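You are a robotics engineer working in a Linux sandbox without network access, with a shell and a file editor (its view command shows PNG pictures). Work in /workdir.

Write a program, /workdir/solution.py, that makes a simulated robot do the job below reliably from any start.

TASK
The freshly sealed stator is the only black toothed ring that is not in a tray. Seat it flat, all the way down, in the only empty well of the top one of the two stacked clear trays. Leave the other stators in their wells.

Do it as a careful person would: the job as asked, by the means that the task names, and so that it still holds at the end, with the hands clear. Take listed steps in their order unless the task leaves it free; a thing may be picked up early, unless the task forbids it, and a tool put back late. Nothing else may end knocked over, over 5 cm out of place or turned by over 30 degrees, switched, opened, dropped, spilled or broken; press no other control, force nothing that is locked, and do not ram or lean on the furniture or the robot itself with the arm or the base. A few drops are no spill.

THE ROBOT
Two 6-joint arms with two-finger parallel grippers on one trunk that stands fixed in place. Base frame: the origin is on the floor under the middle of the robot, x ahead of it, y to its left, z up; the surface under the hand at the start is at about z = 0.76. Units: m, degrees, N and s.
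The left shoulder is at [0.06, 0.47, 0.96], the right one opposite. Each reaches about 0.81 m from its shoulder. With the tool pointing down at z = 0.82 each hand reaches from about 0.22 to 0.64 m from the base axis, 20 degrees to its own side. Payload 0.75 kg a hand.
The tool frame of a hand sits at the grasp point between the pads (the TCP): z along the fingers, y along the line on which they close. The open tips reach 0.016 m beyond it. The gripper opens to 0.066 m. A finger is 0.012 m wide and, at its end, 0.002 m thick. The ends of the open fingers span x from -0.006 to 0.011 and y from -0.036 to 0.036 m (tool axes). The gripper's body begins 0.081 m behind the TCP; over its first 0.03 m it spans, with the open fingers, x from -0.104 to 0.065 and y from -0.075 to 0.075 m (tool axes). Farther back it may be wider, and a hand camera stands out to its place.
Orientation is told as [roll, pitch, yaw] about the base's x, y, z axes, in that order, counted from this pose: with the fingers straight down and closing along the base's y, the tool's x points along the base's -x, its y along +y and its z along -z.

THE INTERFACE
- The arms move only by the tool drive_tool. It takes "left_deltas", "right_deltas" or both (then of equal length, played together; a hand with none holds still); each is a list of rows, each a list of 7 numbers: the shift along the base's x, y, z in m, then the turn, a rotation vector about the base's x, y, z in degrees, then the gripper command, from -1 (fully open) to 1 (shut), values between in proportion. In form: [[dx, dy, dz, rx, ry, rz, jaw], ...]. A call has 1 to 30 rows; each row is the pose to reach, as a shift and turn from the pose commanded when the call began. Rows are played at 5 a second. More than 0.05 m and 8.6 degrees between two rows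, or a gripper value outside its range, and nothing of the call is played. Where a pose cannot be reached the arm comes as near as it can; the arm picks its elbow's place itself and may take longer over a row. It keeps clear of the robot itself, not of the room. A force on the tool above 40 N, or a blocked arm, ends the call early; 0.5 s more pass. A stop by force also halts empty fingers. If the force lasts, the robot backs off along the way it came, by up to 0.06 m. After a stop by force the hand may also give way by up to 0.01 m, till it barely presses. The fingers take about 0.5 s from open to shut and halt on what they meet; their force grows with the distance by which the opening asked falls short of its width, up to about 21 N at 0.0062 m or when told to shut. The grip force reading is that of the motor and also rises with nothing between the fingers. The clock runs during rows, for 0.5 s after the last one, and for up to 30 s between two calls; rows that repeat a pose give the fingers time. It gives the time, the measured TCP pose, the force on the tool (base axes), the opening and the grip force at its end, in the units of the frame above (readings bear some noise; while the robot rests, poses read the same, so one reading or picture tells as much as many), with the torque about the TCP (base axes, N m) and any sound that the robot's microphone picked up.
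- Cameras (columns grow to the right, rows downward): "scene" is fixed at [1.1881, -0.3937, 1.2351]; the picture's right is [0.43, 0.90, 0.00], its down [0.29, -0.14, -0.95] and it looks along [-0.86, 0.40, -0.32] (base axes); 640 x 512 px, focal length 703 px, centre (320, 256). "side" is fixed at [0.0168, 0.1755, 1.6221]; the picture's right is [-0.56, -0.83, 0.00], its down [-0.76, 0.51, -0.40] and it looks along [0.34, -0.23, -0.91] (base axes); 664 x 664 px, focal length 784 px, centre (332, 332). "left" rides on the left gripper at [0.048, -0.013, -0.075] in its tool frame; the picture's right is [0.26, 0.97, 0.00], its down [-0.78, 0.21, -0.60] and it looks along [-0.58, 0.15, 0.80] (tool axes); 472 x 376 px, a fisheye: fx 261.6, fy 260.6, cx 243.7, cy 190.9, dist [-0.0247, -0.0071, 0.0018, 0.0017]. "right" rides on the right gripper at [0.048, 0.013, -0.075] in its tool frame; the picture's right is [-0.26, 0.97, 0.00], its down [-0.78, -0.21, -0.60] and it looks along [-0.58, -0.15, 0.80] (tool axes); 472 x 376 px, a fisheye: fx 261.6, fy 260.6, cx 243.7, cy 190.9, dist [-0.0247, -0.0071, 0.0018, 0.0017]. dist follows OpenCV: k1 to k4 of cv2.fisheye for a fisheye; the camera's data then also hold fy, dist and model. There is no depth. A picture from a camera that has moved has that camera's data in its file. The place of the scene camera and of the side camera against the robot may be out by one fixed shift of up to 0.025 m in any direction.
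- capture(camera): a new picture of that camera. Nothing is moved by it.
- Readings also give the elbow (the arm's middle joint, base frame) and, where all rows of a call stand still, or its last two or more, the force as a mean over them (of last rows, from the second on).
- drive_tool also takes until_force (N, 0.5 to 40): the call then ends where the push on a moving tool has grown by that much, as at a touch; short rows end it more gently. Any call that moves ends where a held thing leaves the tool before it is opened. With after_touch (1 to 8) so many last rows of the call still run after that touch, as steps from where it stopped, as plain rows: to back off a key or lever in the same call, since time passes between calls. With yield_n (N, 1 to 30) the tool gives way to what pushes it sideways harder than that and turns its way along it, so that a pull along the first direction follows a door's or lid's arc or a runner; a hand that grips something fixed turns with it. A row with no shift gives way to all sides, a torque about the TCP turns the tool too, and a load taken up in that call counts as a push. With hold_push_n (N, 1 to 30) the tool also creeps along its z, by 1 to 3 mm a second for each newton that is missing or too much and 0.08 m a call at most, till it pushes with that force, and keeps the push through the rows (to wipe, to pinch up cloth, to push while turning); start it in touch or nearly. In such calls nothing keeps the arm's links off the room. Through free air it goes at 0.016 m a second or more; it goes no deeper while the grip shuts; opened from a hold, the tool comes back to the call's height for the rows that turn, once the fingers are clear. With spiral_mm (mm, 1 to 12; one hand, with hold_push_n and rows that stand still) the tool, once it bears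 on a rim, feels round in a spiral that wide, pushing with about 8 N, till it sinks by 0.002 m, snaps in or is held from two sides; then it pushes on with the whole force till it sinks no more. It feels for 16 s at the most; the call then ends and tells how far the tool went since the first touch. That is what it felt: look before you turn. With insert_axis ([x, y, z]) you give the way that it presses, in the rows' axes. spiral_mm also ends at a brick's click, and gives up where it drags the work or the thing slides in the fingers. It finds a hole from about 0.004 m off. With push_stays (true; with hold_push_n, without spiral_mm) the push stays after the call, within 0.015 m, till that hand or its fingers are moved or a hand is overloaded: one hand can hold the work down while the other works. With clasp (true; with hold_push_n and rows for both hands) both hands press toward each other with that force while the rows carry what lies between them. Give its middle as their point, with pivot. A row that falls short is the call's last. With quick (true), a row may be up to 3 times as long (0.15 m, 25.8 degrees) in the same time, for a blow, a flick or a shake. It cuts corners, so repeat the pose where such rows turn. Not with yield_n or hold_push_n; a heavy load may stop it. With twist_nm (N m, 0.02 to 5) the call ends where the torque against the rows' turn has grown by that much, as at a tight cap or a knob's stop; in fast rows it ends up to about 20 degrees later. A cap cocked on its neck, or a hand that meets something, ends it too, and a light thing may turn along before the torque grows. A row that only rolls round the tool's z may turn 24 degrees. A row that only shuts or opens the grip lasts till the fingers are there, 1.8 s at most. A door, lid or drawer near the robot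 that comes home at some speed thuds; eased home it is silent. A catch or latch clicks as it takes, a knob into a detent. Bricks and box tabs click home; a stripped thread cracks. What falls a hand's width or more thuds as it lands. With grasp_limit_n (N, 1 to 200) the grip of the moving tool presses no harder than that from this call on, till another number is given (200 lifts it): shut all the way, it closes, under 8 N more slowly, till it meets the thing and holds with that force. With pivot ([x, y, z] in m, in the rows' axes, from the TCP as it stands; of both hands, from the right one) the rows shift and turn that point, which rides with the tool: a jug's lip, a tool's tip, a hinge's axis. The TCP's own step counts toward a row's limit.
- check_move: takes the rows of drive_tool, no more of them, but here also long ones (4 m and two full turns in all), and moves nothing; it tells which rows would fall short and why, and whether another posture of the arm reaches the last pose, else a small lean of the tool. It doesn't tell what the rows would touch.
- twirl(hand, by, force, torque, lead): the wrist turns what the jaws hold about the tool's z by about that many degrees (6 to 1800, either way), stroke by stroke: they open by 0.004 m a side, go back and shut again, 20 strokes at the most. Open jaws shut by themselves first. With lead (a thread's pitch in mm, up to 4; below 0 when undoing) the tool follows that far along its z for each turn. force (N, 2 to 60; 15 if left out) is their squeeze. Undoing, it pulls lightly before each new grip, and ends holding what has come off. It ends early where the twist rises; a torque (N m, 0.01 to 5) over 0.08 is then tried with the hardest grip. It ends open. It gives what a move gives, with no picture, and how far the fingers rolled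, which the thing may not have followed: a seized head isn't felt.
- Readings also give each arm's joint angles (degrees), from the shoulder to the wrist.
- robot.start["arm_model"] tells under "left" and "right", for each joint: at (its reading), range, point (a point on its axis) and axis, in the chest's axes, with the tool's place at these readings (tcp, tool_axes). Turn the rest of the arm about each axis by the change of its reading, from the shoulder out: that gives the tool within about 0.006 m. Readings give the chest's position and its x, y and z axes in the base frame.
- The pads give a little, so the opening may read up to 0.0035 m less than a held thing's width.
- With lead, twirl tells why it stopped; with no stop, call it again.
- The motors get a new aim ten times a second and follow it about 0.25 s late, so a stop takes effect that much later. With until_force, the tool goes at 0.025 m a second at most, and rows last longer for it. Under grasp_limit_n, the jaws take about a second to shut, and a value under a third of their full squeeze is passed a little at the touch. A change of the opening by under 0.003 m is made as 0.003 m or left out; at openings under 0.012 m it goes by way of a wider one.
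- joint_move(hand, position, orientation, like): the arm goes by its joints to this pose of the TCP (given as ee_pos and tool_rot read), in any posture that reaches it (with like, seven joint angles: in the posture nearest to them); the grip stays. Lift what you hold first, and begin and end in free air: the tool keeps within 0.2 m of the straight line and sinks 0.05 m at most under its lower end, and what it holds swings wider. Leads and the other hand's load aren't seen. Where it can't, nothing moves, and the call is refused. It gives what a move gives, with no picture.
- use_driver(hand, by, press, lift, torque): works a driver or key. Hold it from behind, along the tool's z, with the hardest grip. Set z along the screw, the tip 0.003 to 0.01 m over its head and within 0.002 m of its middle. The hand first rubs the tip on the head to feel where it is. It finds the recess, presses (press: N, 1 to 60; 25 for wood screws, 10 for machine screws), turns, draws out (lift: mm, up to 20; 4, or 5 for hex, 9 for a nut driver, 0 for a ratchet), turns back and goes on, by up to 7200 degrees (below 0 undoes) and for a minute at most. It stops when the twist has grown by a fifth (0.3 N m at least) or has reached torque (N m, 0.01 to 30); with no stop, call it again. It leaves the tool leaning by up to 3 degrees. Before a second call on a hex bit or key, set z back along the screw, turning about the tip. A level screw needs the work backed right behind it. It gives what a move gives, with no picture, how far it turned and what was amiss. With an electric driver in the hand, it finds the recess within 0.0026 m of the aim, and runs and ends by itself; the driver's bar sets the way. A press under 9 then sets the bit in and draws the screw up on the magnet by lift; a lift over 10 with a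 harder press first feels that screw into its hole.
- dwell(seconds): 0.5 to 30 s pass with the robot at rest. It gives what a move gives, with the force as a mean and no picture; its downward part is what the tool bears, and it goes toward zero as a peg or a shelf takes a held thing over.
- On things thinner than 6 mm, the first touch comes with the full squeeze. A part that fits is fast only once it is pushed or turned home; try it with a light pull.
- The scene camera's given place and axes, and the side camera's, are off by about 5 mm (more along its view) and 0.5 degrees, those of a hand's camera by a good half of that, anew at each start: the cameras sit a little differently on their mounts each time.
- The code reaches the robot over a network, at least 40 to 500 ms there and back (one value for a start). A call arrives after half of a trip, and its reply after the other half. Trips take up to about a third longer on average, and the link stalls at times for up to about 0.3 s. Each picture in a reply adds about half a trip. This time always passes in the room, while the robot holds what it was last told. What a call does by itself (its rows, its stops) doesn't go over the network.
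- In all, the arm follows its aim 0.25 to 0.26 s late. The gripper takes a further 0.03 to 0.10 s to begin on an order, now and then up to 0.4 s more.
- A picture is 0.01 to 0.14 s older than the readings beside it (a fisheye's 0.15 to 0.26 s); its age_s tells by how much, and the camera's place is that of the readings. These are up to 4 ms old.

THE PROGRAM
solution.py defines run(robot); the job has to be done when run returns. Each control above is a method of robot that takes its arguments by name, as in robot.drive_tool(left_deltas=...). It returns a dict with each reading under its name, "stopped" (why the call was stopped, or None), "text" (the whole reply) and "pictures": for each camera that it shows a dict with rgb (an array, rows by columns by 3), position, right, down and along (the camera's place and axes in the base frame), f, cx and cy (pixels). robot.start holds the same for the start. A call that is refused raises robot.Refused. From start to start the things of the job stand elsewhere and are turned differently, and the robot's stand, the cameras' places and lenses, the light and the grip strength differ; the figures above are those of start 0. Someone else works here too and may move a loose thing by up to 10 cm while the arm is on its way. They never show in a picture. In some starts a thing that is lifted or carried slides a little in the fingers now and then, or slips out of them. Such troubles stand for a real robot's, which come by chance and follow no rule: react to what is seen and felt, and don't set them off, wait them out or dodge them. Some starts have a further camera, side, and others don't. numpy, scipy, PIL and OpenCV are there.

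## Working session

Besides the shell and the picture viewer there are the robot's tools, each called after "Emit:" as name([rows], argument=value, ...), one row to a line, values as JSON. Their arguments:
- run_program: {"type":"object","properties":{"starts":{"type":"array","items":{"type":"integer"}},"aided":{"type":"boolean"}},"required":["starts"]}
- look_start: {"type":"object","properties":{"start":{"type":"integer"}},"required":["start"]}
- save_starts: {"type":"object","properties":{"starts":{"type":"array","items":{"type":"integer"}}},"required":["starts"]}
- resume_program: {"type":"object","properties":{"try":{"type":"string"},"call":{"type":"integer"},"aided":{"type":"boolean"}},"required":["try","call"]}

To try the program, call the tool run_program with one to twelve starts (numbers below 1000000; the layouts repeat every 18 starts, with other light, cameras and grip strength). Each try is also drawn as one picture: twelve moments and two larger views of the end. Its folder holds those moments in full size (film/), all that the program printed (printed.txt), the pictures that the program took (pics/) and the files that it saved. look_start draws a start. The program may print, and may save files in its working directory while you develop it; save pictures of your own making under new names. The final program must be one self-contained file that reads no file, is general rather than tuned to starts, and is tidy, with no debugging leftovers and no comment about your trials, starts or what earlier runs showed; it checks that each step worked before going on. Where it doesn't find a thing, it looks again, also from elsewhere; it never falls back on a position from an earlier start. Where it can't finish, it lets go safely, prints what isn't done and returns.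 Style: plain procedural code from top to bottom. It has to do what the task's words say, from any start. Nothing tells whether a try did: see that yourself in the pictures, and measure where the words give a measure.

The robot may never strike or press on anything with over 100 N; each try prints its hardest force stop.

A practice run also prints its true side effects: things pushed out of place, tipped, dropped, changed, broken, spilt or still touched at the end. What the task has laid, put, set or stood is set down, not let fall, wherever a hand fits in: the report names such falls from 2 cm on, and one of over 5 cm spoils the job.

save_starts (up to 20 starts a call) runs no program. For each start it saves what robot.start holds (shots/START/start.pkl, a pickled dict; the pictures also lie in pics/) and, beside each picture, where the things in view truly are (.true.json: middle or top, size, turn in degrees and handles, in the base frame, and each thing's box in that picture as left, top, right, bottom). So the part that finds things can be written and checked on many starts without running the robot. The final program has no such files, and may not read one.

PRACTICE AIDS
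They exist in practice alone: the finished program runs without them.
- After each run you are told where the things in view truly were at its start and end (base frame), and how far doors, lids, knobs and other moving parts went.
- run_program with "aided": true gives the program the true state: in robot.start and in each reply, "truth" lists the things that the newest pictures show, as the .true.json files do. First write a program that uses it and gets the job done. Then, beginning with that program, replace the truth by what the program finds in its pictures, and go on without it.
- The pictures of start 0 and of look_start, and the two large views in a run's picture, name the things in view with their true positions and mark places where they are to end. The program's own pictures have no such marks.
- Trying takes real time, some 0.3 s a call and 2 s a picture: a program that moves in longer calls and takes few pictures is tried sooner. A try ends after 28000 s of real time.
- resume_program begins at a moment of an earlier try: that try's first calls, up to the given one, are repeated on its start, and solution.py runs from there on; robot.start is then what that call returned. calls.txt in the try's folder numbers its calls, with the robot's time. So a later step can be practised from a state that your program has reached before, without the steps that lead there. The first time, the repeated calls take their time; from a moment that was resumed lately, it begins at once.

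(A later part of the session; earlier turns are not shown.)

```bash
cd /workdir; sed -n 700,1042p main.py
```

```text
    for height in (0.055, 0.028, 0.028, 0.028):
        if not move(rig, hand, *grip_pose(stator, grip, height), 0.003, 0.015):
            return None
        view = look(rig, hand)
        stator = track_stator(view, stator["place"], stator["axes"], least=least)
        if stator is None:
            return None
        if height > 0.03:
            shine = glint(view, stator)
            upside_down = shine < min(GLINT, rig.setdefault("first_glint", shine) / 2)
        elif norm((pose_error(rig, hand, *grip_pose(stator, grip))[:3] @ stator["axes"])[:2]) < 0.0035:
            break
    for _ in range(2):
        drive(rig, hand, *grip_pose(stator, grip), 0.008)
        stator = track_stator(look(rig, hand), stator["place"], stator["axes"], least=least)
        if stator is None:
            return None
        miss = pose_error(rig, hand, *grip_pose(stator, grip))[:3] @ stator["axes"]
        if miss[2] > -0.003:
            break
    if norm(miss[:2]) > 0.007 or miss[2] < -0.006:
        return None
    set_gap(rig, hand, 0.0)
    held = dict(place=-grip["position"] @ grip["axes"], axes=grip["axes"].T, upside_down=upside_down)
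    if held_stator(rig, hand, held):
        return held
    set_gap(rig, hand, READY)
    return None


def hover(rig, hand, tray, stator, grip):
    """Goes right above the stator and finds it again from there. Gives it, or None."""
    travel(rig, OTHER[hand], own_side(OTHER[hand], REST))
    position, axes = grip_pose(stator, grip)
    position[2] = max(position[2], BENCH + 0.02)
    if not travel(rig, hand, position + UP * 0.05 - axes[:, 2] * 0.06, axes, 0.01):
        return None
    view = look(rig, hand)
    stator = fit_stator(view, stator["place"], stator["axes"][:, 2], True)
    return stator if is_sealed(rig, view, tray, stator) else sealed_in(rig, view, tray)


def pick_up(rig, tray, stator):
    """Pinches the stator. Gives the hand (None if neither reaches) and its pose in tool axes (None if it failed)."""
    for _ in range(3):
        hand, reach = choose_hand(rig, tray, stator)
        stator = hand and hover(rig, hand, tray, stator, plan_grip(rig, hand, tray, stator, reach))
        grip = stator and plan_grip(rig, hand, tray, stator, reach + 0.008)
        if grip or not stator:
            break
    if not grip:
        return hand, None
    position, axes = grip_pose(stator, grip, 0.09)
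    above = norm(pose_error(rig, hand, position, axes)[:2]) < 0.025 or move(rig, hand, position, axes, 0.01)
    held = pinch(rig, hand, stator, grip) if above else None
    rig["failed_at"] = [] if held else rig["failed_at"] + [grip_pose(stator, grip)[0]]
    return hand, held


# ---------------------------------------------------------------- carrying and setting down

def carry_pose(held, place, axes, normal=UP):
    """The tool's pose nearest these axes that has the held stator at this place, square to the normal."""
    axes = alignment(axes @ held["axes"][:, 2], normal) @ axes
    return place - axes @ held["place"], axes


def headings(rig, hand, held, place):
    """The tool's poses that have the held stator at this place, each with the effort that it takes."""
    present = tool_pose(rig, hand)[1]
    choices = []
    for spin in np.radians(np.arange(-180, 180, 10)):
        position, axes = carry_pose(held, place, turn(UP * spin) @ present)
        strain = (max(stretch(rig, hand, position + UP * 0.06, axes) - 0.52, 0) / 0.02) ** 2
        if spin == 0 or wrist_allows(hand, axes):
            choices.append((strain + abs(spin) / 5, position, axes))
    return choices


def neighbours_in_view(tray, held, position, axes):
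    """How many of the well's neighbours the camera would see past the fingers and the held stator."""
    rings = [(ring_of(place) - position) @ axes for place in neighbours(tray)[:5]]
    return sum(sample(held["outlook"], ring)[1].mean() ** 2 for ring in rings)


def carry(rig, hand, held, place, axes, within, normal=UP):
    """Brings the held stator to a place, allowing for slides. Gives the last view, or None if it is lost."""
    for _ in range(3):
        move(rig, hand, *carry_pose(held, place, axes, normal), within, 0.015)
        view = held_stator(rig, hand, held)
        if view is None or norm(pose_error(rig, hand, *carry_pose(held, place, axes, normal))[:3]) < within + 0.004:
            break
    return view


def held_place(rig, hand, held):
    position, axes = tool_pose(rig, hand)
    return position + axes @ held["place"]


def lift(rig, hand, held, height):
    place = held_place(rig, hand, held)
    return carry(rig, hand, held, np.r_[place[:2], max(height, place[2] + 0.03)], tool_pose(rig, hand)[1], 0.008)


def lower(rig, hand, held, place, axes, normal=UP):
    """Lowers the held stator onto a place until it bears, then takes the push off it."""
    for height in (0.012, -0.005, -0.011, -0.017, -0.023):
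        position, aim = carry_pose(held, place + UP * height, axes, normal)
        if not drive(rig, hand, position, aim, 0.007):
            return
        short = pose_error(rig, hand, position, aim)
        if -short[2] > (0.007 if height > 0 else 0.003):
            play_rows(rig, hand, [-short / 2, -short])
            return


def let_go(rig, hand):
    """Opens the fingers a little, so that neither pushes anything, and draws them straight out."""
    set_gap(rig, hand, max(finger_gap(rig, hand) + 0.007, 0.034))
    position, axes = tool_pose(rig, hand)
    move(rig, hand, position + UP * 0.045, axes, 0.012, 0.01)


def put_on_bench(rig, hand, tray, held):
    """Sets the held stator down where both hands reach it."""
    spot = passing_spot(rig, tray)
    on_tray = beyond_wells(tray, held_place(rig, hand, held)) < TRAY_RIM + 0.05
    height = tray["well"][2] + 0.06 if on_tray else spot[2] + 0.04
    _, _, axes = min(headings(rig, hand, held, spot),
                     key=lambda pose: pose[0] + max(0.02 - tray_clearance(tray, *pose[1:]), 0) / 0.005)
    if lift(rig, hand, held, height) and carry(rig, hand, held, np.r_[spot[:2], height], axes, 0.006):
        lower(rig, hand, held, spot, axes)


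def put_in_well(rig, hand, tray, held):
    """Lowers the held stator to the floor of the well. Tells whether the hand may open now."""
    _, _, axes = min(headings(rig, hand, held, tray["well"]),
                     key=lambda pose: pose[0] - neighbours_in_view(tray, held, pose[1] + UP * 0.05, pose[2]))
    for _ in range(3):
        if not lift(rig, hand, held, tray["well"][2] + 0.06):
            return True
        for height, within in ((0.06, 0.008), (0.045, 0.003)):
            view = carry(rig, hand, held, tray["well"] + UP * height, axes, within, tray["normal"])
            if view is None:
                return True
            seen = follow_tray(view, tray)
        if not seen:
            return False
        lower(rig, hand, held, tray["well"], axes, tray["normal"])
        if held_stator(rig, hand, held) is None or held_place(rig, hand, held)[2] < tray["well"][2] + 0.007:
            return True
    return False


# ---------------------------------------------------------------- turning over

def facing(hand):
    """The tool's axes with the fingers level and pointing at the other hand."""
    return turn([-SIDE[hand] * np.pi / 2, 0, 0]) @ DOWNWARD


def take_over(rig, hand, place, axes, free):
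    """Pinches the stator that the other hand holds out, at its free side. Gives its pose in tool axes, or None."""
    aim = facing(hand) @ turn([0, -np.radians(20), 0])  # the lean lets the camera see past the other gripper
    if not travel(rig, hand, place + free - aim[:, 2] * 0.11, aim, 0.01):
        return None
    view, choices = look(rig, hand), spins(axes, range(0, 360, 45))
    guesses = [place + axes @ [x, y, 0] for x, y in product((-0.025, 0, 0.025), repeat=2)]
    starts = [search_stator(view, guess, choices, 12) for guess in guesses]
    stator = best_of(track_stator(view, *start, least=FAINT_MATCH) for start in starts)
    if stator is None:
        return None
    grip = min(pinches((-20, 20)), key=lambda grip: angle_between(grip_pose(stator, grip)[1], aim) / 90
               + norm(grip_pose(stator, grip)[0] - stator["place"] - free) / WALL)
    return pinch(rig, hand, stator, grip, FAINT_MATCH)


def turn_over(rig, giver, held):
    """Passes the stator to the other hand, which takes it by the far face. Gives the hand that has it, and how."""
    if not (lift(rig, giver, held, BENCH + 0.11) and carry(rig, giver, held, own_side(giver, WAY_IN), DOWNWARD, 0.01)
            and carry(rig, giver, held, MEETING, facing(giver), 0.006, -facing(giver)[:, 2])):
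        return giver, None
    position, axes = tool_pose(rig, giver)
    far_face = axes @ held["axes"] * [1, -1, -1]
    taken = take_over(rig, OTHER[giver], position + axes @ held["place"], far_face, axes @ held["place"])
    hand, held = (OTHER[giver], taken) if taken else (giver, held)
    set_gap(rig, OTHER[hand], READY)
    position, axes = tool_pose(rig, OTHER[hand])
    move(rig, OTHER[hand], position - axes[:, 2] * 0.09, axes, 0.012, 0.01)
    travel(rig, OTHER[hand], own_side(OTHER[hand], REST))
    set_gap(rig, OTHER[hand], OPEN)
    return hand, carry(rig, hand, held, own_side(hand, WAY_IN), DOWNWARD, 0.01) and held


def standing_in(view, tray):
    """The middle and the axis of a dark shape beside the tray that fits a stator on its edge, or None."""
    grid = level_grid(BENCH + RADIUS)
    grey, clear = sample(view, grid)
    dark = (grey < 0.62 * np.percentile(grey[clear > 0], 75)) | (clear == 0)
    for outline in cv2.findContours(np.uint8(dark), cv2.RETR_LIST, cv2.CHAIN_APPROX_NONE)[0]:
        points = grid[outline[:, 0, 1], outline[:, 0, 0]]
        corners = cv2.boxPoints(cv2.minAreaRect(np.float32(points[:, :2])))
        short, long = sorted(np.diff(corners[:3], axis=0), key=norm)
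        place = np.r_[corners.mean(0), BENCH + RADIUS]
        if 0.02 < norm(short) < 0.068 < norm(long) < 0.098 and 0.06 < beyond_wells(tray, place) < 0.22:
            return place, np.r_[short / norm(short), 0]
    return None


def tip_over(rig, tray):
    """Looks for a stator on its edge and lays it flat by a stroke across its top. Tells whether there was one."""
    for hand in sweep(rig, SIDE):
        seen = standing_in(look(rig, hand), tray)
        if seen:
            hand = min(SIDE, key=lambda hand: stretch(rig, hand, seen[0], DOWNWARD))
            axes = turn([-0.3 * SIDE[hand], -0.2, 0]) @ DOWNWARD  # leaning outward gains reach
            travel(rig, OTHER[hand], own_side(OTHER[hand], REST))
            seen = travel(rig, hand, seen[0] - axes[:, 2] * 0.13, axes) and standing_in(look(rig, hand), tray)
        if seen:
            place, axis = seen
            away = max(axis, -axis, key=lambda way: beyond_wells(tray, place + way * 0.01))
            set_gap(rig, hand, 0.0)
            for along, height in ((-0.04, 0.07), (-0.04, 0.029), (0.04, 0.015)):
                if not move(rig, hand, place + away * along + UP * height - axes @ TIP[0], axes, 0.004, 0.008):
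                    break
            travel(rig, hand, own_side(hand, LOOKOUTS[0]))
            set_gap(rig, hand, OPEN)
            return True
    return False


# ---------------------------------------------------------------- putting back what a fall has knocked

def dark_marks(view):
    """How much darker than the bench each point of the level grid looks, squared to play shadows down; 0 if unseen."""
    grey, clear = sample(view, level_grid(LOW))
    grey = blur(np.where(clear > 0, grey, grey.max()), 1)
    return (1 - grey / (cv2.morphologyEx(grey, cv2.MORPH_CLOSE, np.ones((31, 31))) + 0.1)) ** 2 * clear


def survey(rig, tray):
    """The dark marks on the strip of bench along which a stator rolls if it slips at the tray's edge."""
    hand = OTHER[tray["hand"]]
    lookout = np.array([0.37, passing_spot(rig, tray)[1] + SIDE[hand] * 0.105, 1.02])
    travel(rig, OTHER[hand], own_side(OTHER[hand], REST))
    travel(rig, hand, lookout, turn(-UP * SIDE[hand] * np.radians(42)) @ DOWNWARD)
    return dark_marks(look(rig, hand))


def find_mark(marks, source, pixel, reach, angles):
    """How well the square round this pixel of the source matches the marks within reach, and at what shift and turn."""
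    grid, trials = level_grid(LOW), []
    shifts = grid - grid[pixel[::-1]]
    for angle in angles:
        warp = cv2.getRotationMatrix2D(pixel, angle, 1) + np.c_[np.zeros((2, 2)), np.subtract(20, pixel)]
        match = cv2.matchTemplate(np.pad(marks, 20), cv2.warpAffine(source, warp, (41, 41)), cv2.TM_CCOEFF_NORMED)
        _, score, _, at = cv2.minMaxLoc(match * (marks > 0.02) * (norm(shifts, axis=2) < reach))
        trials.append((score, shifts[at[::-1]], np.radians(angle)))
    return max(trials, key=lambda trial: trial[0])


def slide(rig, hand, marks, pixel, shift, angle):
    """Sets the finger tips on the low thing at this pixel of the marks, and shifts and turns it."""
    place = level_grid(LOW)[pixel[::-1]]
    choices = [turn(-UP * SIDE[hand] * np.radians(40)) @ turn([0, -lean, 0]) @ DOWNWARD
               for lean in np.radians(range(20, 51, 5))]
    axes = min(choices, key=lambda axes: max(stretch(rig, hand, place, axes), EASY_REACH))
    travel(rig, hand, place - axes[:, 2] * 0.13, axes)
    score, offset, _ = find_mark(dark_marks(look(rig, hand)), marks, pixel, 0.05, [0])
    print("SLIDE", score, offset, place)
    if score > 0.6:
        set_gap(rig, hand, 0.018)
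        for height in (0.025, *np.arange(0.005, -0.03, -0.006)):
            position = place + offset + UP * height - axes @ TIP[1]
            if not drive(rig, hand, position, axes, 0.007):
                break
            if height < 0.01 and pose_error(rig, hand, position, axes)[2] < -0.004:
                position, axes = tool_pose(rig, hand)
                spin = turn(UP * angle)
                drive(rig, hand, position + shift + (axes - spin @ axes) @ TIP[1], spin @ axes, 0.006)
                break
    travel(rig, hand, own_side(hand, LOOKOUTS[0]))
    set_gap(rig, hand, OPEN)


def put_back(rig, tray, before):
    """Slides back a thing that lies elsewhere than in the earlier survey. Tells whether none is left so."""
    grid = level_grid(LOW)
    strip = (np.abs(grid[..., 1] - passing_spot(rig, tray)[1]) < 0.09) & (grid[..., 0] < 0.72) & (before > 0)
    for tries_left in range(4, -1, -1):
        marks = survey(rig, tray)
        _, gain, _, pixel = cv2.minMaxLoc(blur((marks - before) * strip, 6))
        score, shift, angle = find_mark(before, marks, pixel, 0.12, range(-60, 61, 6))
        print("PUT %.3f %.2f" % (gain, score), grid[pixel[::-1]], shift, np.degrees(angle))
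        if gain < 0.03 or score < 0.75 or (norm(shift) < 0.03 and abs(angle) < np.radians(20)):
            return True
        if tries_left:
            slide(rig, OTHER[tray["hand"]], marks, pixel, shift, angle)
    return False


# ---------------------------------------------------------------- the job

def seat_stator(rig, tray):
    """Looks, picks up and sets down until the stator is seen seated. Gives what is amiss, or None."""
    for tries_left in range(15, -1, -1):
        stator = find_sealed(rig, tray)
        if stator is None and tries_left and tip_over(rig, tray):
            continue
        if stator is None:
            return "the sealed stator is nowhere to be seen"
        if is_seated(tray, stator):
            return None
        if not tries_left:
            return "the sealed stator is not seated"
        hand, held = pick_up(rig, tray, stator)
        if hand is None:
            return "the sealed stator is out of reach"
        if held and held["upside_down"]:
            hand, held = turn_over(rig, hand, held)
        if held:
            if hand != tray["hand"] or held["upside_down"] or not put_in_well(rig, hand, tray, held):
                put_on_bench(rig, hand, tray, held)
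            let_go(rig, hand)
        travel(rig, hand, own_side(hand, LOOKOUTS[0]))
        set_gap(rig, hand, OPEN)


def run(robot):
    rig = make_rig(robot)
    tray = find_tray(rig)
    if tray is None:
        print("Not done: found no tray of stators with one empty well.")
        return
    before = survey(rig, tray)
    amiss = seat_stator(rig, tray)
    if amiss:
        print(f"Not done: {amiss}.")
    elif rig["hold_lost"] and not put_back(rig, tray, before):
        print("Not done: the sealed stator is seated, but a thing beside the tray is out of place.")
    else:
        print("Done: the sealed stator lies flat in the well, level with its neighbours.")
```

```bash
cd /workdir; cat exp7.py; cat trace.py; grep -n "PUT\|SLIDE\|TUBE" runs/031_start163/printed.txt runs/031_start163/trace.txt | head -40; grep -n "at its end" runs/031_start163/trace.txt | head
```

```text
_T = [dict(centre=[0.58, 0.06, 0.77], yaw=0)]
def _tube(rig):
    place = np.array(_T[0]["centre"]); axes, _ = _aim(rig, "left", place + UP * 0.1)
    for back in (0.16, 0.10):
        travel(rig, "left", place - axes[:, 2] * back + UP * 0.05, axes, 0.01); look(rig, "left")
        t = [t for t in _LOG[-1]["truth"] if "tube" in t["name"]]
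        if t: _T[0] = t[0]; break
    return _T[0]
def _aim(rig, hand, place):
    out = place - np.add(rig["now"]["chest position"], rig[hand]["model"]["point"][1])
    heading = turn(UP * np.arctan2(out[1], out[0]))
    for lean in np.radians(range(0, 51, 5)):
        axes = heading @ turn([0, -lean, 0]) @ DOWNWARD
        if stretch(rig, hand, place, axes) < EASY_REACH: break
    return axes, lean
def _drag(rig, shift, spin, mode, along=-0.025):
    hand = "left"; t = _tube(rig); yaw = np.radians(t["yaw"]); shift = np.array(shift, float)
    place = np.array(t["centre"]) + turn(UP * yaw) @ [along, 0, 0.008]
    axes, lean = _aim(rig, hand, max(place, place + shift, key=lambda p: stretch(rig, hand, p, DOWNWARD)))
    tip = place - axes @ TIP[1]
    travel(rig, hand, tip + UP * 0.09, axes, 0.008)
    look(rig, hand)
    set_gap(rig, hand, 0.018)
    move(rig, hand, tip + UP * 0.02, axes, 0.003, 0.015)
    for h in (0.005, -0.002, -0.008, -0.014, -0.02, -0.026):
        drive(rig, hand, tip + UP * h, axes, 0.007)
        if -pose_error(rig, hand, tip + UP * h, axes)[2] > 0.004: break
    p, a = tool_pose(rig, hand); F0 = rig["now"]["left_force"]
    look(rig, hand)
    if mode == 0:
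        drive(rig, hand, p + shift, turn(UP * np.radians(spin)) @ a, 0.006)
    else:
        n = 14; jaw = 1 - 2 * rig[hand]["gap"] / OPEN
        rig["now"].update(rig["robot"].drive_tool(left_deltas=[[*(shift * (i + 1) / n), 0, 0, spin * (i + 1) / n, jaw] for i in range(n)], hold_push_n=3))
    p1 = tool_pose(rig, hand)[0]; F1 = rig["now"]["left_force"]
    travel(rig, hand, p1 + UP * 0.1, a); set_gap(rig, hand, OPEN)
    u = _tube(rig)


def _state(rig, home):
    t = _tube(rig); print("TUBE off", ((np.subtract(t["centre"], home["centre"]))[:2] * 1000).round(), "yaw", t["yaw"] - home["yaw"], "tilt", t["tilt"])
def run(robot):
    rig = make_rig(robot); tray = find_tray(rig)
    rng = np.random.default_rng(int(robot.start["pictures"]["left"]["rgb"].sum()) % 100000)
    before = survey(rig, tray); home = _tube(rig)
    print(seat_stator(rig, tray)); print("PUT_BACK", put_back(rig, tray, before))
    for kind in range(3):
        t = _tube(rig); off = np.subtract(home["centre"], t["centre"])
        if kind == 0: _drag(rig, off + [rng.uniform(0.055, 0.08) if home["centre"][0] < 0.6 else 0.055, rng.uniform(-0.01, 0.02), 0], 0, 0, -0.045)
        if kind == 1: _drag(rig, off + [rng.uniform(0, 0.02), -0.074, 0], -t["yaw"], 0)
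        if kind >= 2:
            _drag(rig, off + [0, -0.03, 0], 0, 0); _drag(rig, [0.0, 0.05, 0], -25, 0, -0.065)
        _state(rig, home); print("PUT_BACK", put_back(rig, tray, before)); _state(rig, home)


# ======== development trace ========
import pickle as _pk, time as _time, traceback as _tb
np.set_printoptions(linewidth=200, suppress=True, precision=4)
_LOG = []
_G = {}
def _f(x):
    if isinstance(x, dict) and 'score' in x:
        a = x['axes']; return 'fit(%s n%s yaw %.0f s%.2f c%.2f)' % (np.round(x['place'], 4), np.round(np.degrees(np.arcsin(a[:2, 2])), 1), np.degrees(np.arctan2(a[1, 0], a[0, 0])), x['score'], x['cover'])
    if isinstance(x, dict) and 'well' in x: return 'tray(%s steps %s cells %d n%s)' % (x['well'], np.round(x['steps'][:, :2], 4).tolist(), len(x['cells']), np.round(np.degrees(x['normal'][:2]), 1))
    if isinstance(x, dict) and 'grey' in x: return 'view'
    if isinstance(x, dict) and 'place' in x: return 'held(%s n%s)' % (np.round(x['place'] * 1000, 1), np.round(np.degrees(np.arcsin(x['axes'][:2, 2])), 1))
    if isinstance(x, dict) and 'position' in x: return 'grip(%s lean %.0f)' % (np.round(x['position'] * 1000, 1), np.degrees(np.arccos(-x['axes'][2, 2])))
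    if isinstance(x, (tuple, list)): return '[%s]' % ', '.join(_f(y) for y in x) if len(x) < 4 else '%d items' % len(x)
    return str(x)
def _wrap(name, extra=None):
    fn = globals()[name]
    def w(*a, **k):
        r = fn(*a, **k); print('  %s -> %s %s' % (name, _f(r), extra(*a) if extra else '')); return r
    globals()[name] = w
for _n in ('find_tray', 'find_sealed', 'overlook', 'choose_hand', 'pick_up', 'put_in_well', 'lower', 'hover', 'plan_grip', 'read_tray', 'pinch', 'turn_over', 'glint', 'sealed_in', 'take_over', 'standing_in', 'tip_over'): _wrap(_n)
_wrap('follow_tray', lambda v, t: _f(t))
_wrap('held_stator', lambda r, h, held: _f(held) + ' at %s gap %s' % (held_place(r, h, held), finger_gap(r, h)))
_wrap('is_seated', lambda t, s: 'off %s' % np.round((s['place'] - t['well']) * 1000, 1))
_track = track_stator
def track_stator(view, place, axes, tilt=True, least=MATCH):
    import sys
    r = _track(view, place, axes, tilt, least)
    if tilt and _LOG and sys._getframe(2).f_code.co_name != 'sealed_in': _LOG[-1]['fits'].append(r); print('     track', _f(r))
    return r
_play = play_rows
def play_rows(rig, hand, rows):
    r = _play(rig, hand, rows); S = rig['now']
    if 'out of reach' in S['text']: print('STOP-SHORT t%.0f' % S['time'], [l for l in S['text'].splitlines() if 'out of reach' in l][0][:200])
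    if S['stopped']:
        import sys
        print('STOP t%.0f in %s/%s at %s F %s: %s' % (S['time'], sys._getframe(1).f_code.co_name, sys._getframe(3).f_code.co_name, S[hand + '_ee_pos'], S[hand + '_force'], S['stopped'][:75]))
    return r
_drive = drive
def drive(rig, hand, position, axes, *a, **k):
    r = _drive(rig, hand, position, axes, *a, **k); S = rig['now']; e = pose_error(rig, hand, position, axes)
    print('      t%.0f %s to %s rot %s err %s %s F %s reach %.3f %s' % (S['time'], hand, position, S[hand + '_tool_rot'], np.round(e[:3] * 1000, 1), np.round(np.degrees(e[3:]), 1), S[hand + '_force'], stretch(rig, hand, position, axes), 'stop' if S['stopped'] else ''))
    return r
def look(rig, camera):
    reply = rig['robot'].capture(camera=camera); picture = reply['pictures'][camera]
    view = hand_view(rig, camera, picture) if camera in SIDE else make_view(picture)
    import sys
    tag = sys._getframe(1).f_code.co_name
    _LOG.append(dict(tag=tag, cam=camera, pic=picture, truth=reply.get('truth'), fits=[], arm={k: v for k, v in rig.get(camera, {}).items() if k != 'model'},
                     S={k: v for k, v in rig['now'].items() if k not in ('truth', 'arm_model', 'pictures')}))
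    t = [t for t in reply.get('truth') or [] if 'sealed' in t['name']]
    print('    #%d look %s %s %s' % (len(_LOG) - 1, camera, tag, 'TRUTH %s yaw %s tilt %s' % (t[0]['centre'], t[0]['yaw'], t[0]['tilt']) if t else ''))
    return view
_run = run
def run(robot):
    import io, contextlib
    _LOG.clear(); buf = io.StringIO(); t0 = _time.process_time()
    try:
        with contextlib.redirect_stdout(buf): _run(robot)
    except Exception:
        buf.write(_tb.format_exc()); raise
    finally:
        _pk.dump(_LOG, open('log.pkl', 'wb')); open('trace.txt', 'w').write(buf.getvalue())
        for line in buf.getvalue().splitlines():
            if not line.startswith(' ') or 'STOP' in line or any(k in line for k in ('is_seated -> True', 'turn_over ->',)): print(line[:150]) if 'no hold' not in line else None
        print('cpu %.0f s' % (_time.process_time() - t0))
runs/031_start163/printed.txt:3:PUT 0.034 0.66 [0.252 0.086 0.775] [-0.084 -0.084  0.   ] -6.000000000000001
runs/031_start163/printed.txt:4:PUT_BACK True
runs/031_start163/printed.txt:7:TUBE off [51.  7.] yaw -1.0 tilt 84
runs/031_start163/printed.txt:14:PUT 0.085 0.99 [0.632 0.08  0.775] [-0.054 -0.004  0.   ] 0.0
runs/031_start163/printed.txt:15:SLIDE 0.8715354204177856 [-0.028  0.004  0.   ] [0.632 0.08  0.775]
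runs/031_start163/printed.txt:18:PUT 0.090 0.96 [0.632 0.072 0.775] [-0.054  0.     0.   ] 0.0
runs/031_start163/printed.txt:19:SLIDE 0.8810670971870422 [-0.028 -0.004  0.   ] [0.632 0.072 0.775]
runs/031_start163/printed.txt:27:PUT 0.048 0.97 [0.598 0.064 0.775] [-0.01   0.004  0.   ] 0.0
runs/031_start163/printed.txt:28:PUT_BACK True
runs/031_start163/printed.txt:30:TUBE off [-3.  8.] yaw 1.0 tilt 84
runs/031_start163/printed.txt:46:TUBE off [-3.  8.] yaw 1.0 tilt 84
runs/031_start163/printed.txt:53:PUT 0.027 0.99 [0.598 0.074 0.775] [-0.008  0.     0.   ] 0.0
runs/031_start163/printed.txt:54:PUT_BACK True
runs/031_start163/printed.txt:57:TUBE off [-3.  8.] yaw 1.0 tilt 84
runs/031_start163/printed.txt:84:TUBE off [-3.  8.] yaw 1.0 tilt 84
runs/031_start163/printed.txt:88:PUT 0.028 0.99 [0.598 0.072 0.775] [-0.008  0.     0.   ] 0.0
runs/031_start163/printed.txt:89:PUT_BACK True
runs/031_start163/printed.txt:90:TUBE off [-3.  8.] yaw 1.0 tilt 84
runs/031_start163/trace.txt:82:PUT 0.034 0.66 [0.252 0.086 0.775] [-0.084 -0.084  0.   ] -6.000000000000001
runs/031_start163/trace.txt:83:PUT_BACK True
runs/031_start163/trace.txt:109:TUBE off [51.  7.] yaw -1.0 tilt 84
runs/031_start163/trace.txt:123:PUT 0.085 0.99 [0.632 0.08  0.775] [-0.054 -0.004  0.   ] 0.0
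runs/031_start163/trace.txt:127:SLIDE 0.8715354204177856 [-0.028  0.004  0.   ] [0.632 0.08  0.775]
runs/031_start163/trace.txt:145:PUT 0.090 0.96 [0.632 0.072 0.775] [-0.054  0.     0.   ] 0.0
runs/031_start163/trace.txt:148:SLIDE 0.8810670971870422 [-0.028 -0.004  0.   ] [0.632 0.072 0.775]
runs/031_start163/trace.txt:172:PUT 0.048 0.97 [0.598 0.064 0.775] [-0.01   0.004  0.   ] 0.0
runs/031_start163/trace.txt:173:PUT_BACK True
runs/031_start163/trace.txt:178:TUBE off [-3.  8.] yaw 1.0 tilt 84
runs/031_start163/trace.txt:221:TUBE off [-3.  8.] yaw 1.0 tilt 84
runs/031_start163/trace.txt:235:PUT 0.027 0.99 [0.598 0.074 0.775] [-0.008  0.     0.   ] 0.0
runs/031_start163/trace.txt:236:PUT_BACK True
runs/031_start163/trace.txt:243:TUBE off [-3.  8.] yaw 1.0 tilt 84
runs/031_start163/trace.txt:314:TUBE off [-3.  8.] yaw 1.0 tilt 84
runs/031_start163/trace.txt:322:PUT 0.028 0.99 [0.598 0.072 0.775] [-0.008  0.     0.   ] 0.0
runs/031_start163/trace.txt:323:PUT_BACK True
runs/031_start163/trace.txt:326:TUBE off [-3.  8.] yaw 1.0 tilt 84
99:STOP-SHORT t107 left hand out of reach, approached as far as the arm can: row 1 (row 1: joint 4, 6 at its end (1 is at the shoulder); short by 0.012 m and 3.0 degrees)
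105:STOP-SHORT t114 left hand out of reach, approached as far as the arm can: row 1 (row 1: joint 4, 6 at its end (1 is at the shoulder); short by 0.009 m and 2.0 degrees)
110:STOP-SHORT t116 left hand out of reach, approached as far as the arm can: row 1 (row 1: joint 4, 6 at its end (1 is at the shoulder); short by 0.012 m and 2.0 degrees)
112:STOP-SHORT t118 left hand out of reach, approached as far as the arm can: row 3 (row 3: joint 4, 6 at its end (1 is at the shoulder); short by 0.024 m and 5.0 degrees)
114:STOP-SHORT t119 left hand out of reach, approached as far as the arm can: row 2 (row 2: joint 4, 6 at its end (1 is at the shoulder); short by 0.02 m and 3.0 degrees)
116:STOP-SHORT t120 left hand out of reach, approached as far as the arm can: row 2 (row 2: joint 4, 6 at its end (1 is at the shoulder); short by 0.025 m and 5.0 degrees)
118:STOP-SHORT t121 left hand out of reach, approached as far as the arm can: row 1 (row 1: joint 4, 6 at its end (1 is at the shoulder); short by 0.013 m and 3.0 degrees)
120:STOP-SHORT t122 left hand out of reach, approached as far as the arm can: row 1 (row 1: joint 4, 6 at its end (1 is at the shoulder); short by 0.01 m and 3.0 degrees)
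159:STOP-SHORT t181 left hand out of reach, approached as far as the arm can: row 12 (row 12: joint 4 at its end (1 is at the shoulder); short by 0.011 m and 4.0 degrees)
161:STOP-SHORT t182 left hand out of reach, approached as far as the arm can: row 1 (row 1: joint 4 at its end (1 is at the shoulder); short by 0.006 m and 3.0 degrees)
```

```bash
cd /workdir; sed -n 83,180p runs/031_start163/trace.txt | cut -c1-200
```

```text
PUT_BACK True
      t86 left to [0.5136 0.1331 0.9228] rot [0.1, -50.1, -37.0] err [ 1.2 -0.9  3.1] [0.  0.1 0.3] F [3.1, -1.2, 6.6] reach 0.422 
    #16 look left _tube TRUTH [0.454, -0.104, 0.802] yaw -33.0 tilt 0
    #17 look left _tube TRUTH [0.454, -0.104, 0.802] yaw -33.0 tilt 0
      t89 left to [0.561  0.0643 0.8848] rot [-0.1, -49.7, -35.2] err [-0.   0.1  0.8] [-0.1 -0.3 -0.3] F [-11.9, 13.1, 2.7] reach 0.495 
    #18 look left _drag TRUTH [0.454, -0.104, 0.802] yaw -33.0 tilt 0
      t92 left to [0.561  0.0643 0.8148] rot [-0.4, -49.5, -34.9] err [ 0.6 -3.6  1.1] [-0.1 -0.6 -0.4] F [-4.7, 5.1, 7.9] reach 0.492 
      t94 left to [0.561  0.0643 0.8148] rot [0.3, -50.5, -36.4] err [ 0.1  3.7 -2.7] [0.1 0.5 0.6] F [-5.9, 8.1, 9.0] reach 0.492 
      t95 left to [0.561  0.0643 0.8148] rot [-0.2, -49.9, -34.7] err [ 0.2 -2.1  2.1] [ 0.  -0.2 -0.8] F [3.8, -3.3, -3.6] reach 0.492 
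      t96 left to [0.561  0.0643 0.7998] rot [0.0, -49.9, -36.4] err [ 0.2  0.2 -1.6] [-0.1 -0.1  0.8] F [-6.5, 5.1, 11.1] reach 0.493 
      t98 left to [0.561  0.0643 0.7928] rot [-0.7, -50.2, -34.4] err [-0.4  1.5 -1. ] [ 0.5 -0.1 -0.7] F [-3.8, 5.1, 7.9] reach 0.493 
      t99 left to [0.561  0.0643 0.7868] rot [1.4, -50.0, -37.4] err [-0.7 -0.7 -0.2] [-0.7  0.5  0.7] F [-5.6, 3.4, 8.3] reach 0.494 
      t100 left to [0.561  0.0643 0.7808] rot [-1.5, -50.7, -33.7] err [-1.1  1.6 -4.4] [ 1.2  0.  -0.8] F [2.2, 2.0, 3.2] reach 0.495 
    #19 look left _drag TRUTH [0.454, -0.104, 0.802] yaw -33.0 tilt 0
      t104 left to [0.6171 0.0701 0.7852] rot [-0.8, -53.2, -35.0] err [ 5.8 -1.3  2.6] [1.1 2.3 0.7] F [-8.1, 3.6, 13.9] reach 0.533 
      t106 left to [0.6113 0.0714 0.885 ] rot [-1.2, -48.8, -35.3] err [-1.2 -4.2 17.2] [-2.3 -3.7  0.6] F [-0.2, 0.7, -8.5] reach 0.522 
STOP-SHORT t107 left hand out of reach, approached as far as the arm can: row 1 (row 1: joint 4, 6 at its end (1 is at the shoulder); short by 0.012 m and 3.0 degrees)
      t107 left to [0.6113 0.0714 0.885 ] rot [-1.2, -48.9, -35.3] err [-1.4 -4.2 16.5] [-2.3 -3.7  0.6] F [1.3, -0.7, -8.2] reach 0.522 
      t108 left to [0.6113 0.0714 0.885 ] rot [-1.0, -53.5, -35.3] err [-4.2 -1.1 -3.1] [0.3 0.2 0.5] F [20.2, -14.2, -5.4] reach 0.522 
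      t112 left to [0.5136 0.1331 0.9228] rot [-0.5, -50.8, -36.4] err [ -4.9   1.9 -13.7] [0.7 0.5 0.2] F [14.6, -9.1, -4.3] reach 0.422 
      t113 left to [0.5136 0.1331 0.9228] rot [-0.6, -49.8, -36.1] err [ 2.  -2.7  2.7] [ 0.2 -0.4 -0. ] F [3.5, -0.7, 5.5] reach 0.422 
    #20 look left _tube TRUTH [0.454, -0.104, 0.802] yaw -33.0 tilt 0
STOP-SHORT t114 left hand out of reach, approached as far as the arm can: row 1 (row 1: joint 4, 6 at its end (1 is at the shoulder); short by 0.009 m and 2.0 degrees)
      t114 left to [0.5611 0.1351 0.9228] rot [-0.5, -49.4, -35.8] err [36.2  0.2  5.5] [-0.1 -0.7  2.4] F [-12.9, 7.1, 0.6] reach 0.459 
      t115 left to [0.5611 0.1351 0.9228] rot [-0.8, -50.0, -33.4] err [-1.  -0.8  1.8] [ 0.4 -0.3  0.3] F [-15.2, 8.5, -0.1] reach 0.459 
    #21 look left _tube TRUTH [0.454, -0.104, 0.802] yaw -33.0 tilt 0
TUBE off [51.  7.] yaw -1.0 tilt 84
STOP-SHORT t116 left hand out of reach, approached as far as the arm can: row 1 (row 1: joint 4, 6 at its end (1 is at the shoulder); short by 0.012 m and 2.0 degrees)
      t116 left to [0.37   0.1426 1.02  ] rot [-1.2, -44.7, -33.9] err [-177.3    4.4  106.5] [28.4 34.6 -7.2] F [0.6, -0.5, -7.3] reach 0.520 
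STOP-SHORT t118 left hand out of reach, approached as far as the arm can: row 3 (row 3: joint 4, 6 at its end (1 is at the shoulder); short by 0.024 m and 5.0 degrees)
      t118 left to [0.37   0.1426 1.02  ] rot [-2.0, -37.4, -35.9] err [-142.3    1.6   59. ] [25.  27.9 -5.2] F [0.0, 0.1, -8.5] reach 0.520 
STOP-SHORT t119 left hand out of reach, approached as far as the arm can: row 2 (row 2: joint 4, 6 at its end (1 is at the shoulder); short by 0.02 m and 3.0 degrees)
      t119 left to [0.37   0.1426 1.02  ] rot [-2.4, -31.9, -37.8] err [-116.8   -0.2   32.9] [22.3 23.  -3.4] F [-0.5, 0.6, -8.8] reach 0.520 
STOP-SHORT t120 left hand out of reach, approached as far as the arm can: row 2 (row 2: joint 4, 6 at its end (1 is at the shoulder); short by 0.025 m and 5.0 degrees)
      t120 left to [0.37   0.1426 1.02  ] rot [-2.8, -27.9, -38.9] err [-99.2  -3.   16. ] [20.2 19.4 -2.4] F [-0.5, 0.9, -9.1] reach 0.520 
STOP-SHORT t121 left hand out of reach, approached as far as the arm can: row 1 (row 1: joint 4, 6 at its end (1 is at the shoulder); short by 0.013 m and 3.0 degrees)
      t121 left to [0.37   0.1426 1.02  ] rot [-2.9, -25.7, -39.6] err [-90.5  -3.9  10. ] [18.9 17.6 -1.7] F [-1.1, 1.0, -7.7] reach 0.520 
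STOP-SHORT t122 left hand out of reach, approached as far as the arm can: row 1 (row 1: joint 4, 6 at its end (1 is at the shoulder); short by 0.01 m and 3.0 degrees)
      t122 left to [0.37   0.1426 1.02  ] rot [-3.0, -23.4, -40.3] err [-82.7  -5.2   7.9] [17.6 15.7 -1.1] F [-0.5, 0.7, -8.3] reach 0.520 
    #22 look left survey TRUTH [0.454, -0.104, 0.802] yaw -33.0 tilt 0
PUT 0.085 0.99 [0.632 0.08  0.775] [-0.054 -0.004  0.   ] 0.0
      t125 left to [0.5557 0.144  0.8586] rot [0.5, -51.6, -40.4] err [  2.8  -3.9 -16.3] [0.8 1.4 0. ] F [-6.3, 3.8, 5.1] reach 0.443 
      t126 left to [0.5557 0.144  0.8586] rot [-0.3, -50.4, -39.6] err [-0.8 -0.4 -0.7] [ 0.4  0.2 -0.2] F [-9.2, 7.5, 7.0] reach 0.443 
    #23 look left slide TRUTH [0.454, -0.104, 0.802] yaw -33.0 tilt 0
SLIDE 0.8715354204177856 [-0.028  0.004  0.   ] [0.632 0.08  0.775]
      t132 left to [0.5983 0.0888 0.8168] rot [-0.7, -49.8, -39.6] err [ 1.8 -0.1  2.2] [ 0.2 -0.4  0.1] F [-13.9, 4.8, 7.5] reach 0.508 
      t133 left to [0.5983 0.0888 0.7968] rot [0.4, -49.6, -40.1] err [-1.3  0.5 -0.1] [-0.5 -0.1 -0.2] F [-10.1, 4.5, 10.4] reach 0.508 
      t134 left to [0.5983 0.0888 0.7908] rot [0.4, -50.7, -40.6] err [-2.   3.1 -3.8] [0.3 0.7 0.3] F [-0.3, 0.8, 3.2] reach 0.509 
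      t136 left to [0.5983 0.0888 0.7848] rot [-0.9, -50.6, -38.6] err [-2.5 -1.8 -3. ] [ 0.8  0.1 -0.7] F [1.5, 0.1, 2.9] reach 0.509 
      t137 left to [0.5983 0.0888 0.7788] rot [1.1, -49.3, -41.4] err [ 1.9 -1.7  3.2] [-1.  -0.1  0.6] F [-4.0, 2.9, 7.1] reach 0.510 
      t138 left to [0.5983 0.0888 0.7728] rot [-0.7, -50.1, -39.2] err [ 0.7 -0.2 -2.3] [ 0.4 -0.2 -0.3] F [-7.2, 5.8, 14.0] reach 0.511 
      t139 left to [0.5983 0.0888 0.7668] rot [0.5, -50.7, -40.6] err [-2.   1.8 -7.8] [0.2 0.7 0.2] F [-10.9, 9.7, 20.8] reach 0.512 
      t142 left to [0.5463 0.083  0.7746] rot [0.5, -50.8, -39.8] err [-4.3 -4.3  0. ] [ 0.1  0.1 -0.8] F [13.6, -10.0, -5.3] reach 0.471 
STOP-SHORT t144 left hand out of reach, approached as far as the arm can: row 5 (row 5: the arm can't take that pose from this posture; short by 0.004 m and 0.0 degrees)
      t144 left to [0.5506 0.0873 0.885 ] rot [0.4, -49.9, -39.7] err [ 7.8  2.8 60.4] [-0.5 -0.7 -0. ] F [9.0, -10.0, -12.0] reach 0.470 
STOP-SHORT t145 left hand out of reach, approached as far as the arm can: row 1 (row 1: the arm can't take that pose from this posture; short by 0.006 m and 0.0 degrees)
      t145 left to [0.5506 0.0873 0.885 ] rot [0.3, -50.1, -39.7] err [ 8.6  2.9 56.5] [-0.3 -0.6  0.1] F [8.6, -9.9, -11.1] reach 0.470 
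      t147 left to [0.5506 0.0873 0.885 ] rot [0.3, -49.5, -40.1] err [ 2.1 -0.8  5.5] [-0.7 -1.1  0.5] F [-3.2, -1.4, -7.9] reach 0.470 
      t150 left to [0.32 0.14 1.04] rot [1.7, -2.7, 0.2] err [-11.4   7.6 -19.9] [-1.7  2.7 -0.2] F [0.4, 0.0, -8.2] reach 0.505 
      t151 left to [0.32 0.14 1.04] rot [0.1, -0.1, 0.3] err [-0.1 -0.8  1.1] [-0.1  0.1 -0.3] F [11.7, -16.2, 5.9] reach 0.505 
      t156 left to [0.37   0.1426 1.02  ] rot [-0.8, 0.7, -41.7] err [-1.7 -1.1  3.2] [ 0.1 -1.1 -0.3] F [-12.7, 12.9, -6.4] reach 0.520 
    #24 look left survey TRUTH [0.454, -0.104, 0.802] yaw -33.0 tilt 0
PUT 0.090 0.96 [0.632 0.072 0.775] [-0.054  0.     0.   ] 0.0
      t159 left to [0.5557 0.136  0.8586] rot [-1.1, -49.8, -39.5] err [ 4.2 -0.2  4.8] [ 0.4 -0.6  0.3] F [-5.3, 4.2, 5.6] reach 0.447 
    #25 look left slide TRUTH [0.454, -0.104, 0.802] yaw -33.0 tilt 0
SLIDE 0.8810670971870422 [-0.028 -0.004  0.   ] [0.632 0.072 0.775]
      t165 left to [0.5983 0.0728 0.8168] rot [0.3, -49.6, -40.6] err [0.4 0.5 1.1] [-0.4 -0.2  0.4] F [-15.8, 8.2, 5.0] reach 0.517 
      t166 left to [0.5983 0.0728 0.7968] rot [0.6, -50.2, -40.3] err [-1.1 -1.  -1.7] [-0.2  0.4 -0.2] F [-11.4, 5.2, 8.4] reach 0.518 
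      t168 left to [0.5983 0.0728 0.7908] rot [-0.4, -50.3, -39.6] err [ 1.1  1.6 -0.6] [ 0.4  0.1 -0.1] F [-7.4, 3.0, 8.9] reach 0.518 
      t169 left to [0.5983 0.0728 0.7848] rot [-0.1, -50.0, -39.6] err [-2.  -2.   0.9] [ 0.  -0.  -0.3] F [-10.5, 3.2, 8.8] reach 0.518 
      t170 left to [0.5983 0.0728 0.7788] rot [0.1, -50.2, -40.3] err [ 1.   2.2 -1.7] [0.1 0.2 0.2] F [-8.9, 2.7, 10.8] reach 0.519 
      t172 left to [0.5983 0.0728 0.7728] rot [0.0, -50.3, -40.2] err [-0.3  2.2 -6.9] [0.2 0.2 0.2] F [-10.5, 2.6, 14.0] reach 0.520 
      t174 left to [0.5446 0.0706 0.7797] rot [-0.5, -50.6, -39.1] err [-3.9 -3.8 -2.9] [ 0.4  0.  -0.7] F [11.6, -10.3, -4.0] reach 0.477 
STOP-SHORT t176 left hand out of reach, approached as far as the arm can: row 4 (row 4: the arm can't take that pose from this posture; short by 0.013 m and 0.0 degrees)
      t176 left to [0.5485 0.0744 0.885 ] rot [0.2, -49.8, -39.8] err [ 4.8  2.1 69.4] [-0.9 -0.3  0.2] F [10.7, -11.5, -9.8] reach 0.477 
      t178 left to [0.5485 0.0744 0.885 ] rot [3.0, -49.7, -41.8] err [ 1.1 -2.8  6.1] [-2.3  0.8  0. ] F [-6.2, -3.6, -9.7] reach 0.477 
STOP-SHORT t181 left hand out of reach, approached as far as the arm can: row 12 (row 12: joint 4 at its end (1 is at the shoulder); short by 0.011 m and 4.0 degrees)
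      t181 left to [0.32 0.14 1.04] rot [1.9, -6.1, 0.3] err [-20.2   5.1  -8.4] [-1.9  6.1 -0.4] F [-0.5, 1.3, -9.0] reach 0.505 
STOP-SHORT t182 left hand out of reach, approached as far as the arm can: row 1 (row 1: joint 4 at its end (1 is at the shoulder); short by 0.006 m and 3.0 degrees)
      t182 left to [0.32 0.14 1.04] rot [1.9, -6.1, 0.4] err [-16.2   4.5 -10. ] [-1.9  6.1 -0.5] F [12.0, -15.1, 4.2] reach 0.505 
STOP-SHORT t183 left hand out of reach, approached as far as the arm can: row 1 (row 1: joint 4 at its end (1 is at the shoulder); short by 0.008 m and 3.0 degrees)
      t183 left to [0.32 0.14 1.04] rot [1.9, -6.0, 0.4] err [-14.9   4.   -9.8] [-1.9  6.  -0.5] F [11.9, -15.9, 5.8] reach 0.505 
STOP-SHORT t186 left hand out of reach, approached as far as the arm can: row 3 (row 3: joint 4 at its end (1 is at the shoulder); short by 0.003 m and 4.0 degrees)
      t186 left to [0.37   0.1426 1.02  ] rot [4.3, -4.3, -12.8] err [ 27.3   5.6 -15.7] [ -1.9   5.9 -29.3] F [-4.5, 4.9, -0.8] reach 0.520 
STOP-SHORT t187 left hand out of reach, approached as far as the arm can: row 3 (row 3: joint 4 at its end (1 is at the shoulder); short by 0.005 m and 6.0 degrees)
      t187 left to [0.37   0.1426 1.02  ] rot [4.7, -4.0, -22.6] err [ 17.3   5.4 -10.7] [ -1.8   5.9 -19.5] F [-6.6, 6.0, -0.6] reach 0.520 
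STOP-SHORT t188 left hand out of reach, approached as far as the arm can: row 2 (row 2: joint 4 at its end (1 is at the shoulder); short by 0.003 m and 4.0 degrees)
      t188 left to [0.37   0.1426 1.02  ] rot [5.3, -3.0, -29.8] err [ 9.6  2.3 -5.3] [ -2.5   5.5 -12.3] F [-9.8, 11.9, -4.6] reach 0.520 
    #26 look left survey TRUTH [0.454, -0.104, 0.802] yaw -33.0 tilt 0
PUT 0.048 0.97 [0.598 0.064 0.775] [-0.01   0.004  0.   ] 0.0
PUT_BACK True
STOP-SHORT t192 left hand out of reach, approached as far as the arm can: row 10 (row 10: joint 4, 6 at its end (1 is at the shoulder); short by 0.012 m and 3.0 degrees)
      t192 left to [0.5611 0.1351 0.9228] rot [3.8, -47.5, -38.4] err [15.1  4.  -0.8] [-3.5 -0.5  1.8] F [-4.0, -8.3, 4.1] reach 0.459 
      t193 left to [0.5611 0.1351 0.9228] rot [4.3, -49.7, -38.0] err [ 0.1 -2.4  1.4] [-2.4  1.4  1. ] F [-17.4, -1.5, -0.1] reach 0.459 
    #27 look left _tube TRUTH [0.454, -0.104, 0.802] yaw -33.0 tilt 0
TUBE off [-3.  8.] yaw 1.0 tilt 84
STOP-SHORT t194 left hand out of reach, approached as far as the arm can: row 1 (row 1: joint 4, 6 at its end (1 is at the shoulder); short by 0.028 m and 4.0 degrees)
      t194 left to [0.5177 0.1348 0.9331] rot [4.0, -50.0, -37.5] err [-44.   -2.2  11.1] [ 0.8  5.6 -1.7] F [-15.3, -3.6, 1.0] reach 0.441 
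```

```bash
cd /workdir; grep -n "STOP\|turn_over\|choose_hand\|pick_up\|put_in_well\|no hold\|find_sealed\|find_tray" runs/031_start159/trace.txt | cut -c1-220 | head -80
```

```text
1:    #0 look right find_tray TRUTH [0.251, 0.13, 0.773] yaw 118.0 tilt 0
3:  find_tray -> tray([ 0.3952 -0.056   0.8023] steps [[-0.1094, 0.0007], [0.0013, -0.1194]] cells 12 n[0. 0.]) 
15:    #4 look left find_sealed TRUTH [0.251, 0.13, 0.773] yaw 118.0 tilt 0
17:  find_sealed -> fit([0.2415 0.1273 0.778 ] n[2.1 1.8] yaw 117 s0.84 c0.86) 
21:  choose_hand -> [left, 0.548] 
34:  pick_up -> [left, None] 
43:  find_sealed -> fit([0.2823 0.0664 0.7759] n[ 0.1 -3.2] yaw 118 s0.88 c0.69) 
46:  choose_hand -> [right, 0.548] 
69:  pick_up -> [right, held([  5.4 -25.   11. ] n[-14.4  -0.1])] 
70:STOP t70 in drive/move at [0.2618, 0.0715, 0.8583] F [4.1, 9.8, 2.5]: stopped in row 6 (right hand): the held thing left the tool; the commanded 
72:The right hand has no hold on the stator.
74:  put_in_well -> True 
83:  find_sealed -> fit([0.2804 0.0691 0.7773] n[ 0.5 -3.5] yaw 118 s0.89 c0.66) 
86:  choose_hand -> [right, 0.548] 
109:  pick_up -> [right, held([  5.2 -25.    9.3] n[-14.2  -0.3])] 
115:STOP t110 in drive/move at [0.3537, -0.0287, 0.8844] F [4.9, 5.9, 1.9]: stopped in row 10 (right hand): the held thing left the tool; the commanded
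117:The right hand has no hold on the stator.
119:  put_in_well -> True 
128:  find_sealed -> fit([0.3623 0.1062 0.7789] n[-0.5 -2.5] yaw -120 s0.88 c1.00) 
132:  choose_hand -> [left, 0.548] 
156:  pick_up -> [left, held([  2.7 -25.8   9.9] n[-0.1 -0.4])] 
196:  turn_over -> [left, held([  3.9 -25.4  12.7] n[-2.7  2.1])] 
218:  find_sealed -> fit([0.2856 0.0957 0.7793] n[ 0.4 -4.7] yaw 169 s0.91 c0.72) 
221:  choose_hand -> [right, 0.585] 
244:  pick_up -> [right, held([  5.1 -25.5   9.9] n[-18.2   0.8])] 
291:  turn_over -> [right, held([  5.3 -26.4  14.6] n[-3.5  2.7])] 
296:STOP-SHORT t279 right hand out of reach, approached as far as the arm can: row 21 (row 21: the arm is stretched; short by 0.016 m and 6.0 degrees)
307:STOP t285 in drive/lower at [0.2649, 0.0834, 0.8304] F [-3.8, -7.4, -2.1]: stopped in row 6 (right hand): the force on the tool passed its limit at 40
310:STOP t286 in set_gap/seat_stator at [0.2624, 0.078, 0.8155] F [-2.9, -8.0, 0.4]: stopped in row 1 (right hand): the force on the tool passed its limit at 40
312:STOP-SHORT t289 right hand out of reach, approached as far as the arm can: row 2 (row 2: the arm is stretched; short by 0.012 m and 1.0 degrees)
314:STOP-SHORT t290 right hand out of reach, approached as far as the arm can: row 2 (row 2: the arm is stretched; short by 0.006 m and 1.0 degrees)
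316:STOP-SHORT t291 right hand out of reach, approached as far as the arm can: row 2 (row 2: the arm is stretched; short by 0.013 m and 1.0 degrees)
326:  find_sealed -> fit([0.2775 0.0885 0.776 ] n[ 0.8 -4.3] yaw -166 s0.90 c0.64) 
329:  choose_hand -> [right, 0.585] 
351:  pick_up -> [right, held([  6.4 -25.3  11.5] n[-19.1  -0.1])] 
352:STOP t323 in drive/move at [0.2594, 0.0947, 0.8743] F [3.6, 9.9, 2.4]: stopped in row 8 (right hand): the held thing left the tool; the commanded 
354:The right hand has no hold on the stator.
356:  turn_over -> [right, None] 
363:  find_sealed -> fit([0.2678 0.1264 0.7748] n[ 0.3 -3.4] yaw -98 s0.88 c0.53) 
367:  choose_hand -> [left, 0.548] 
390:  pick_up -> [left, held([  3.2 -25.6  10.4] n[-0.1  0.1])] 
440:  turn_over -> [right, held([  6.2 -25.2  12.3] n[-20.1  -0.1])] 
463:  put_in_well -> True 
474:  find_sealed -> fit([ 0.4    -0.0526  0.8018] n[-2.6 -0.5] yaw -124 s0.78 c1.00) 
```

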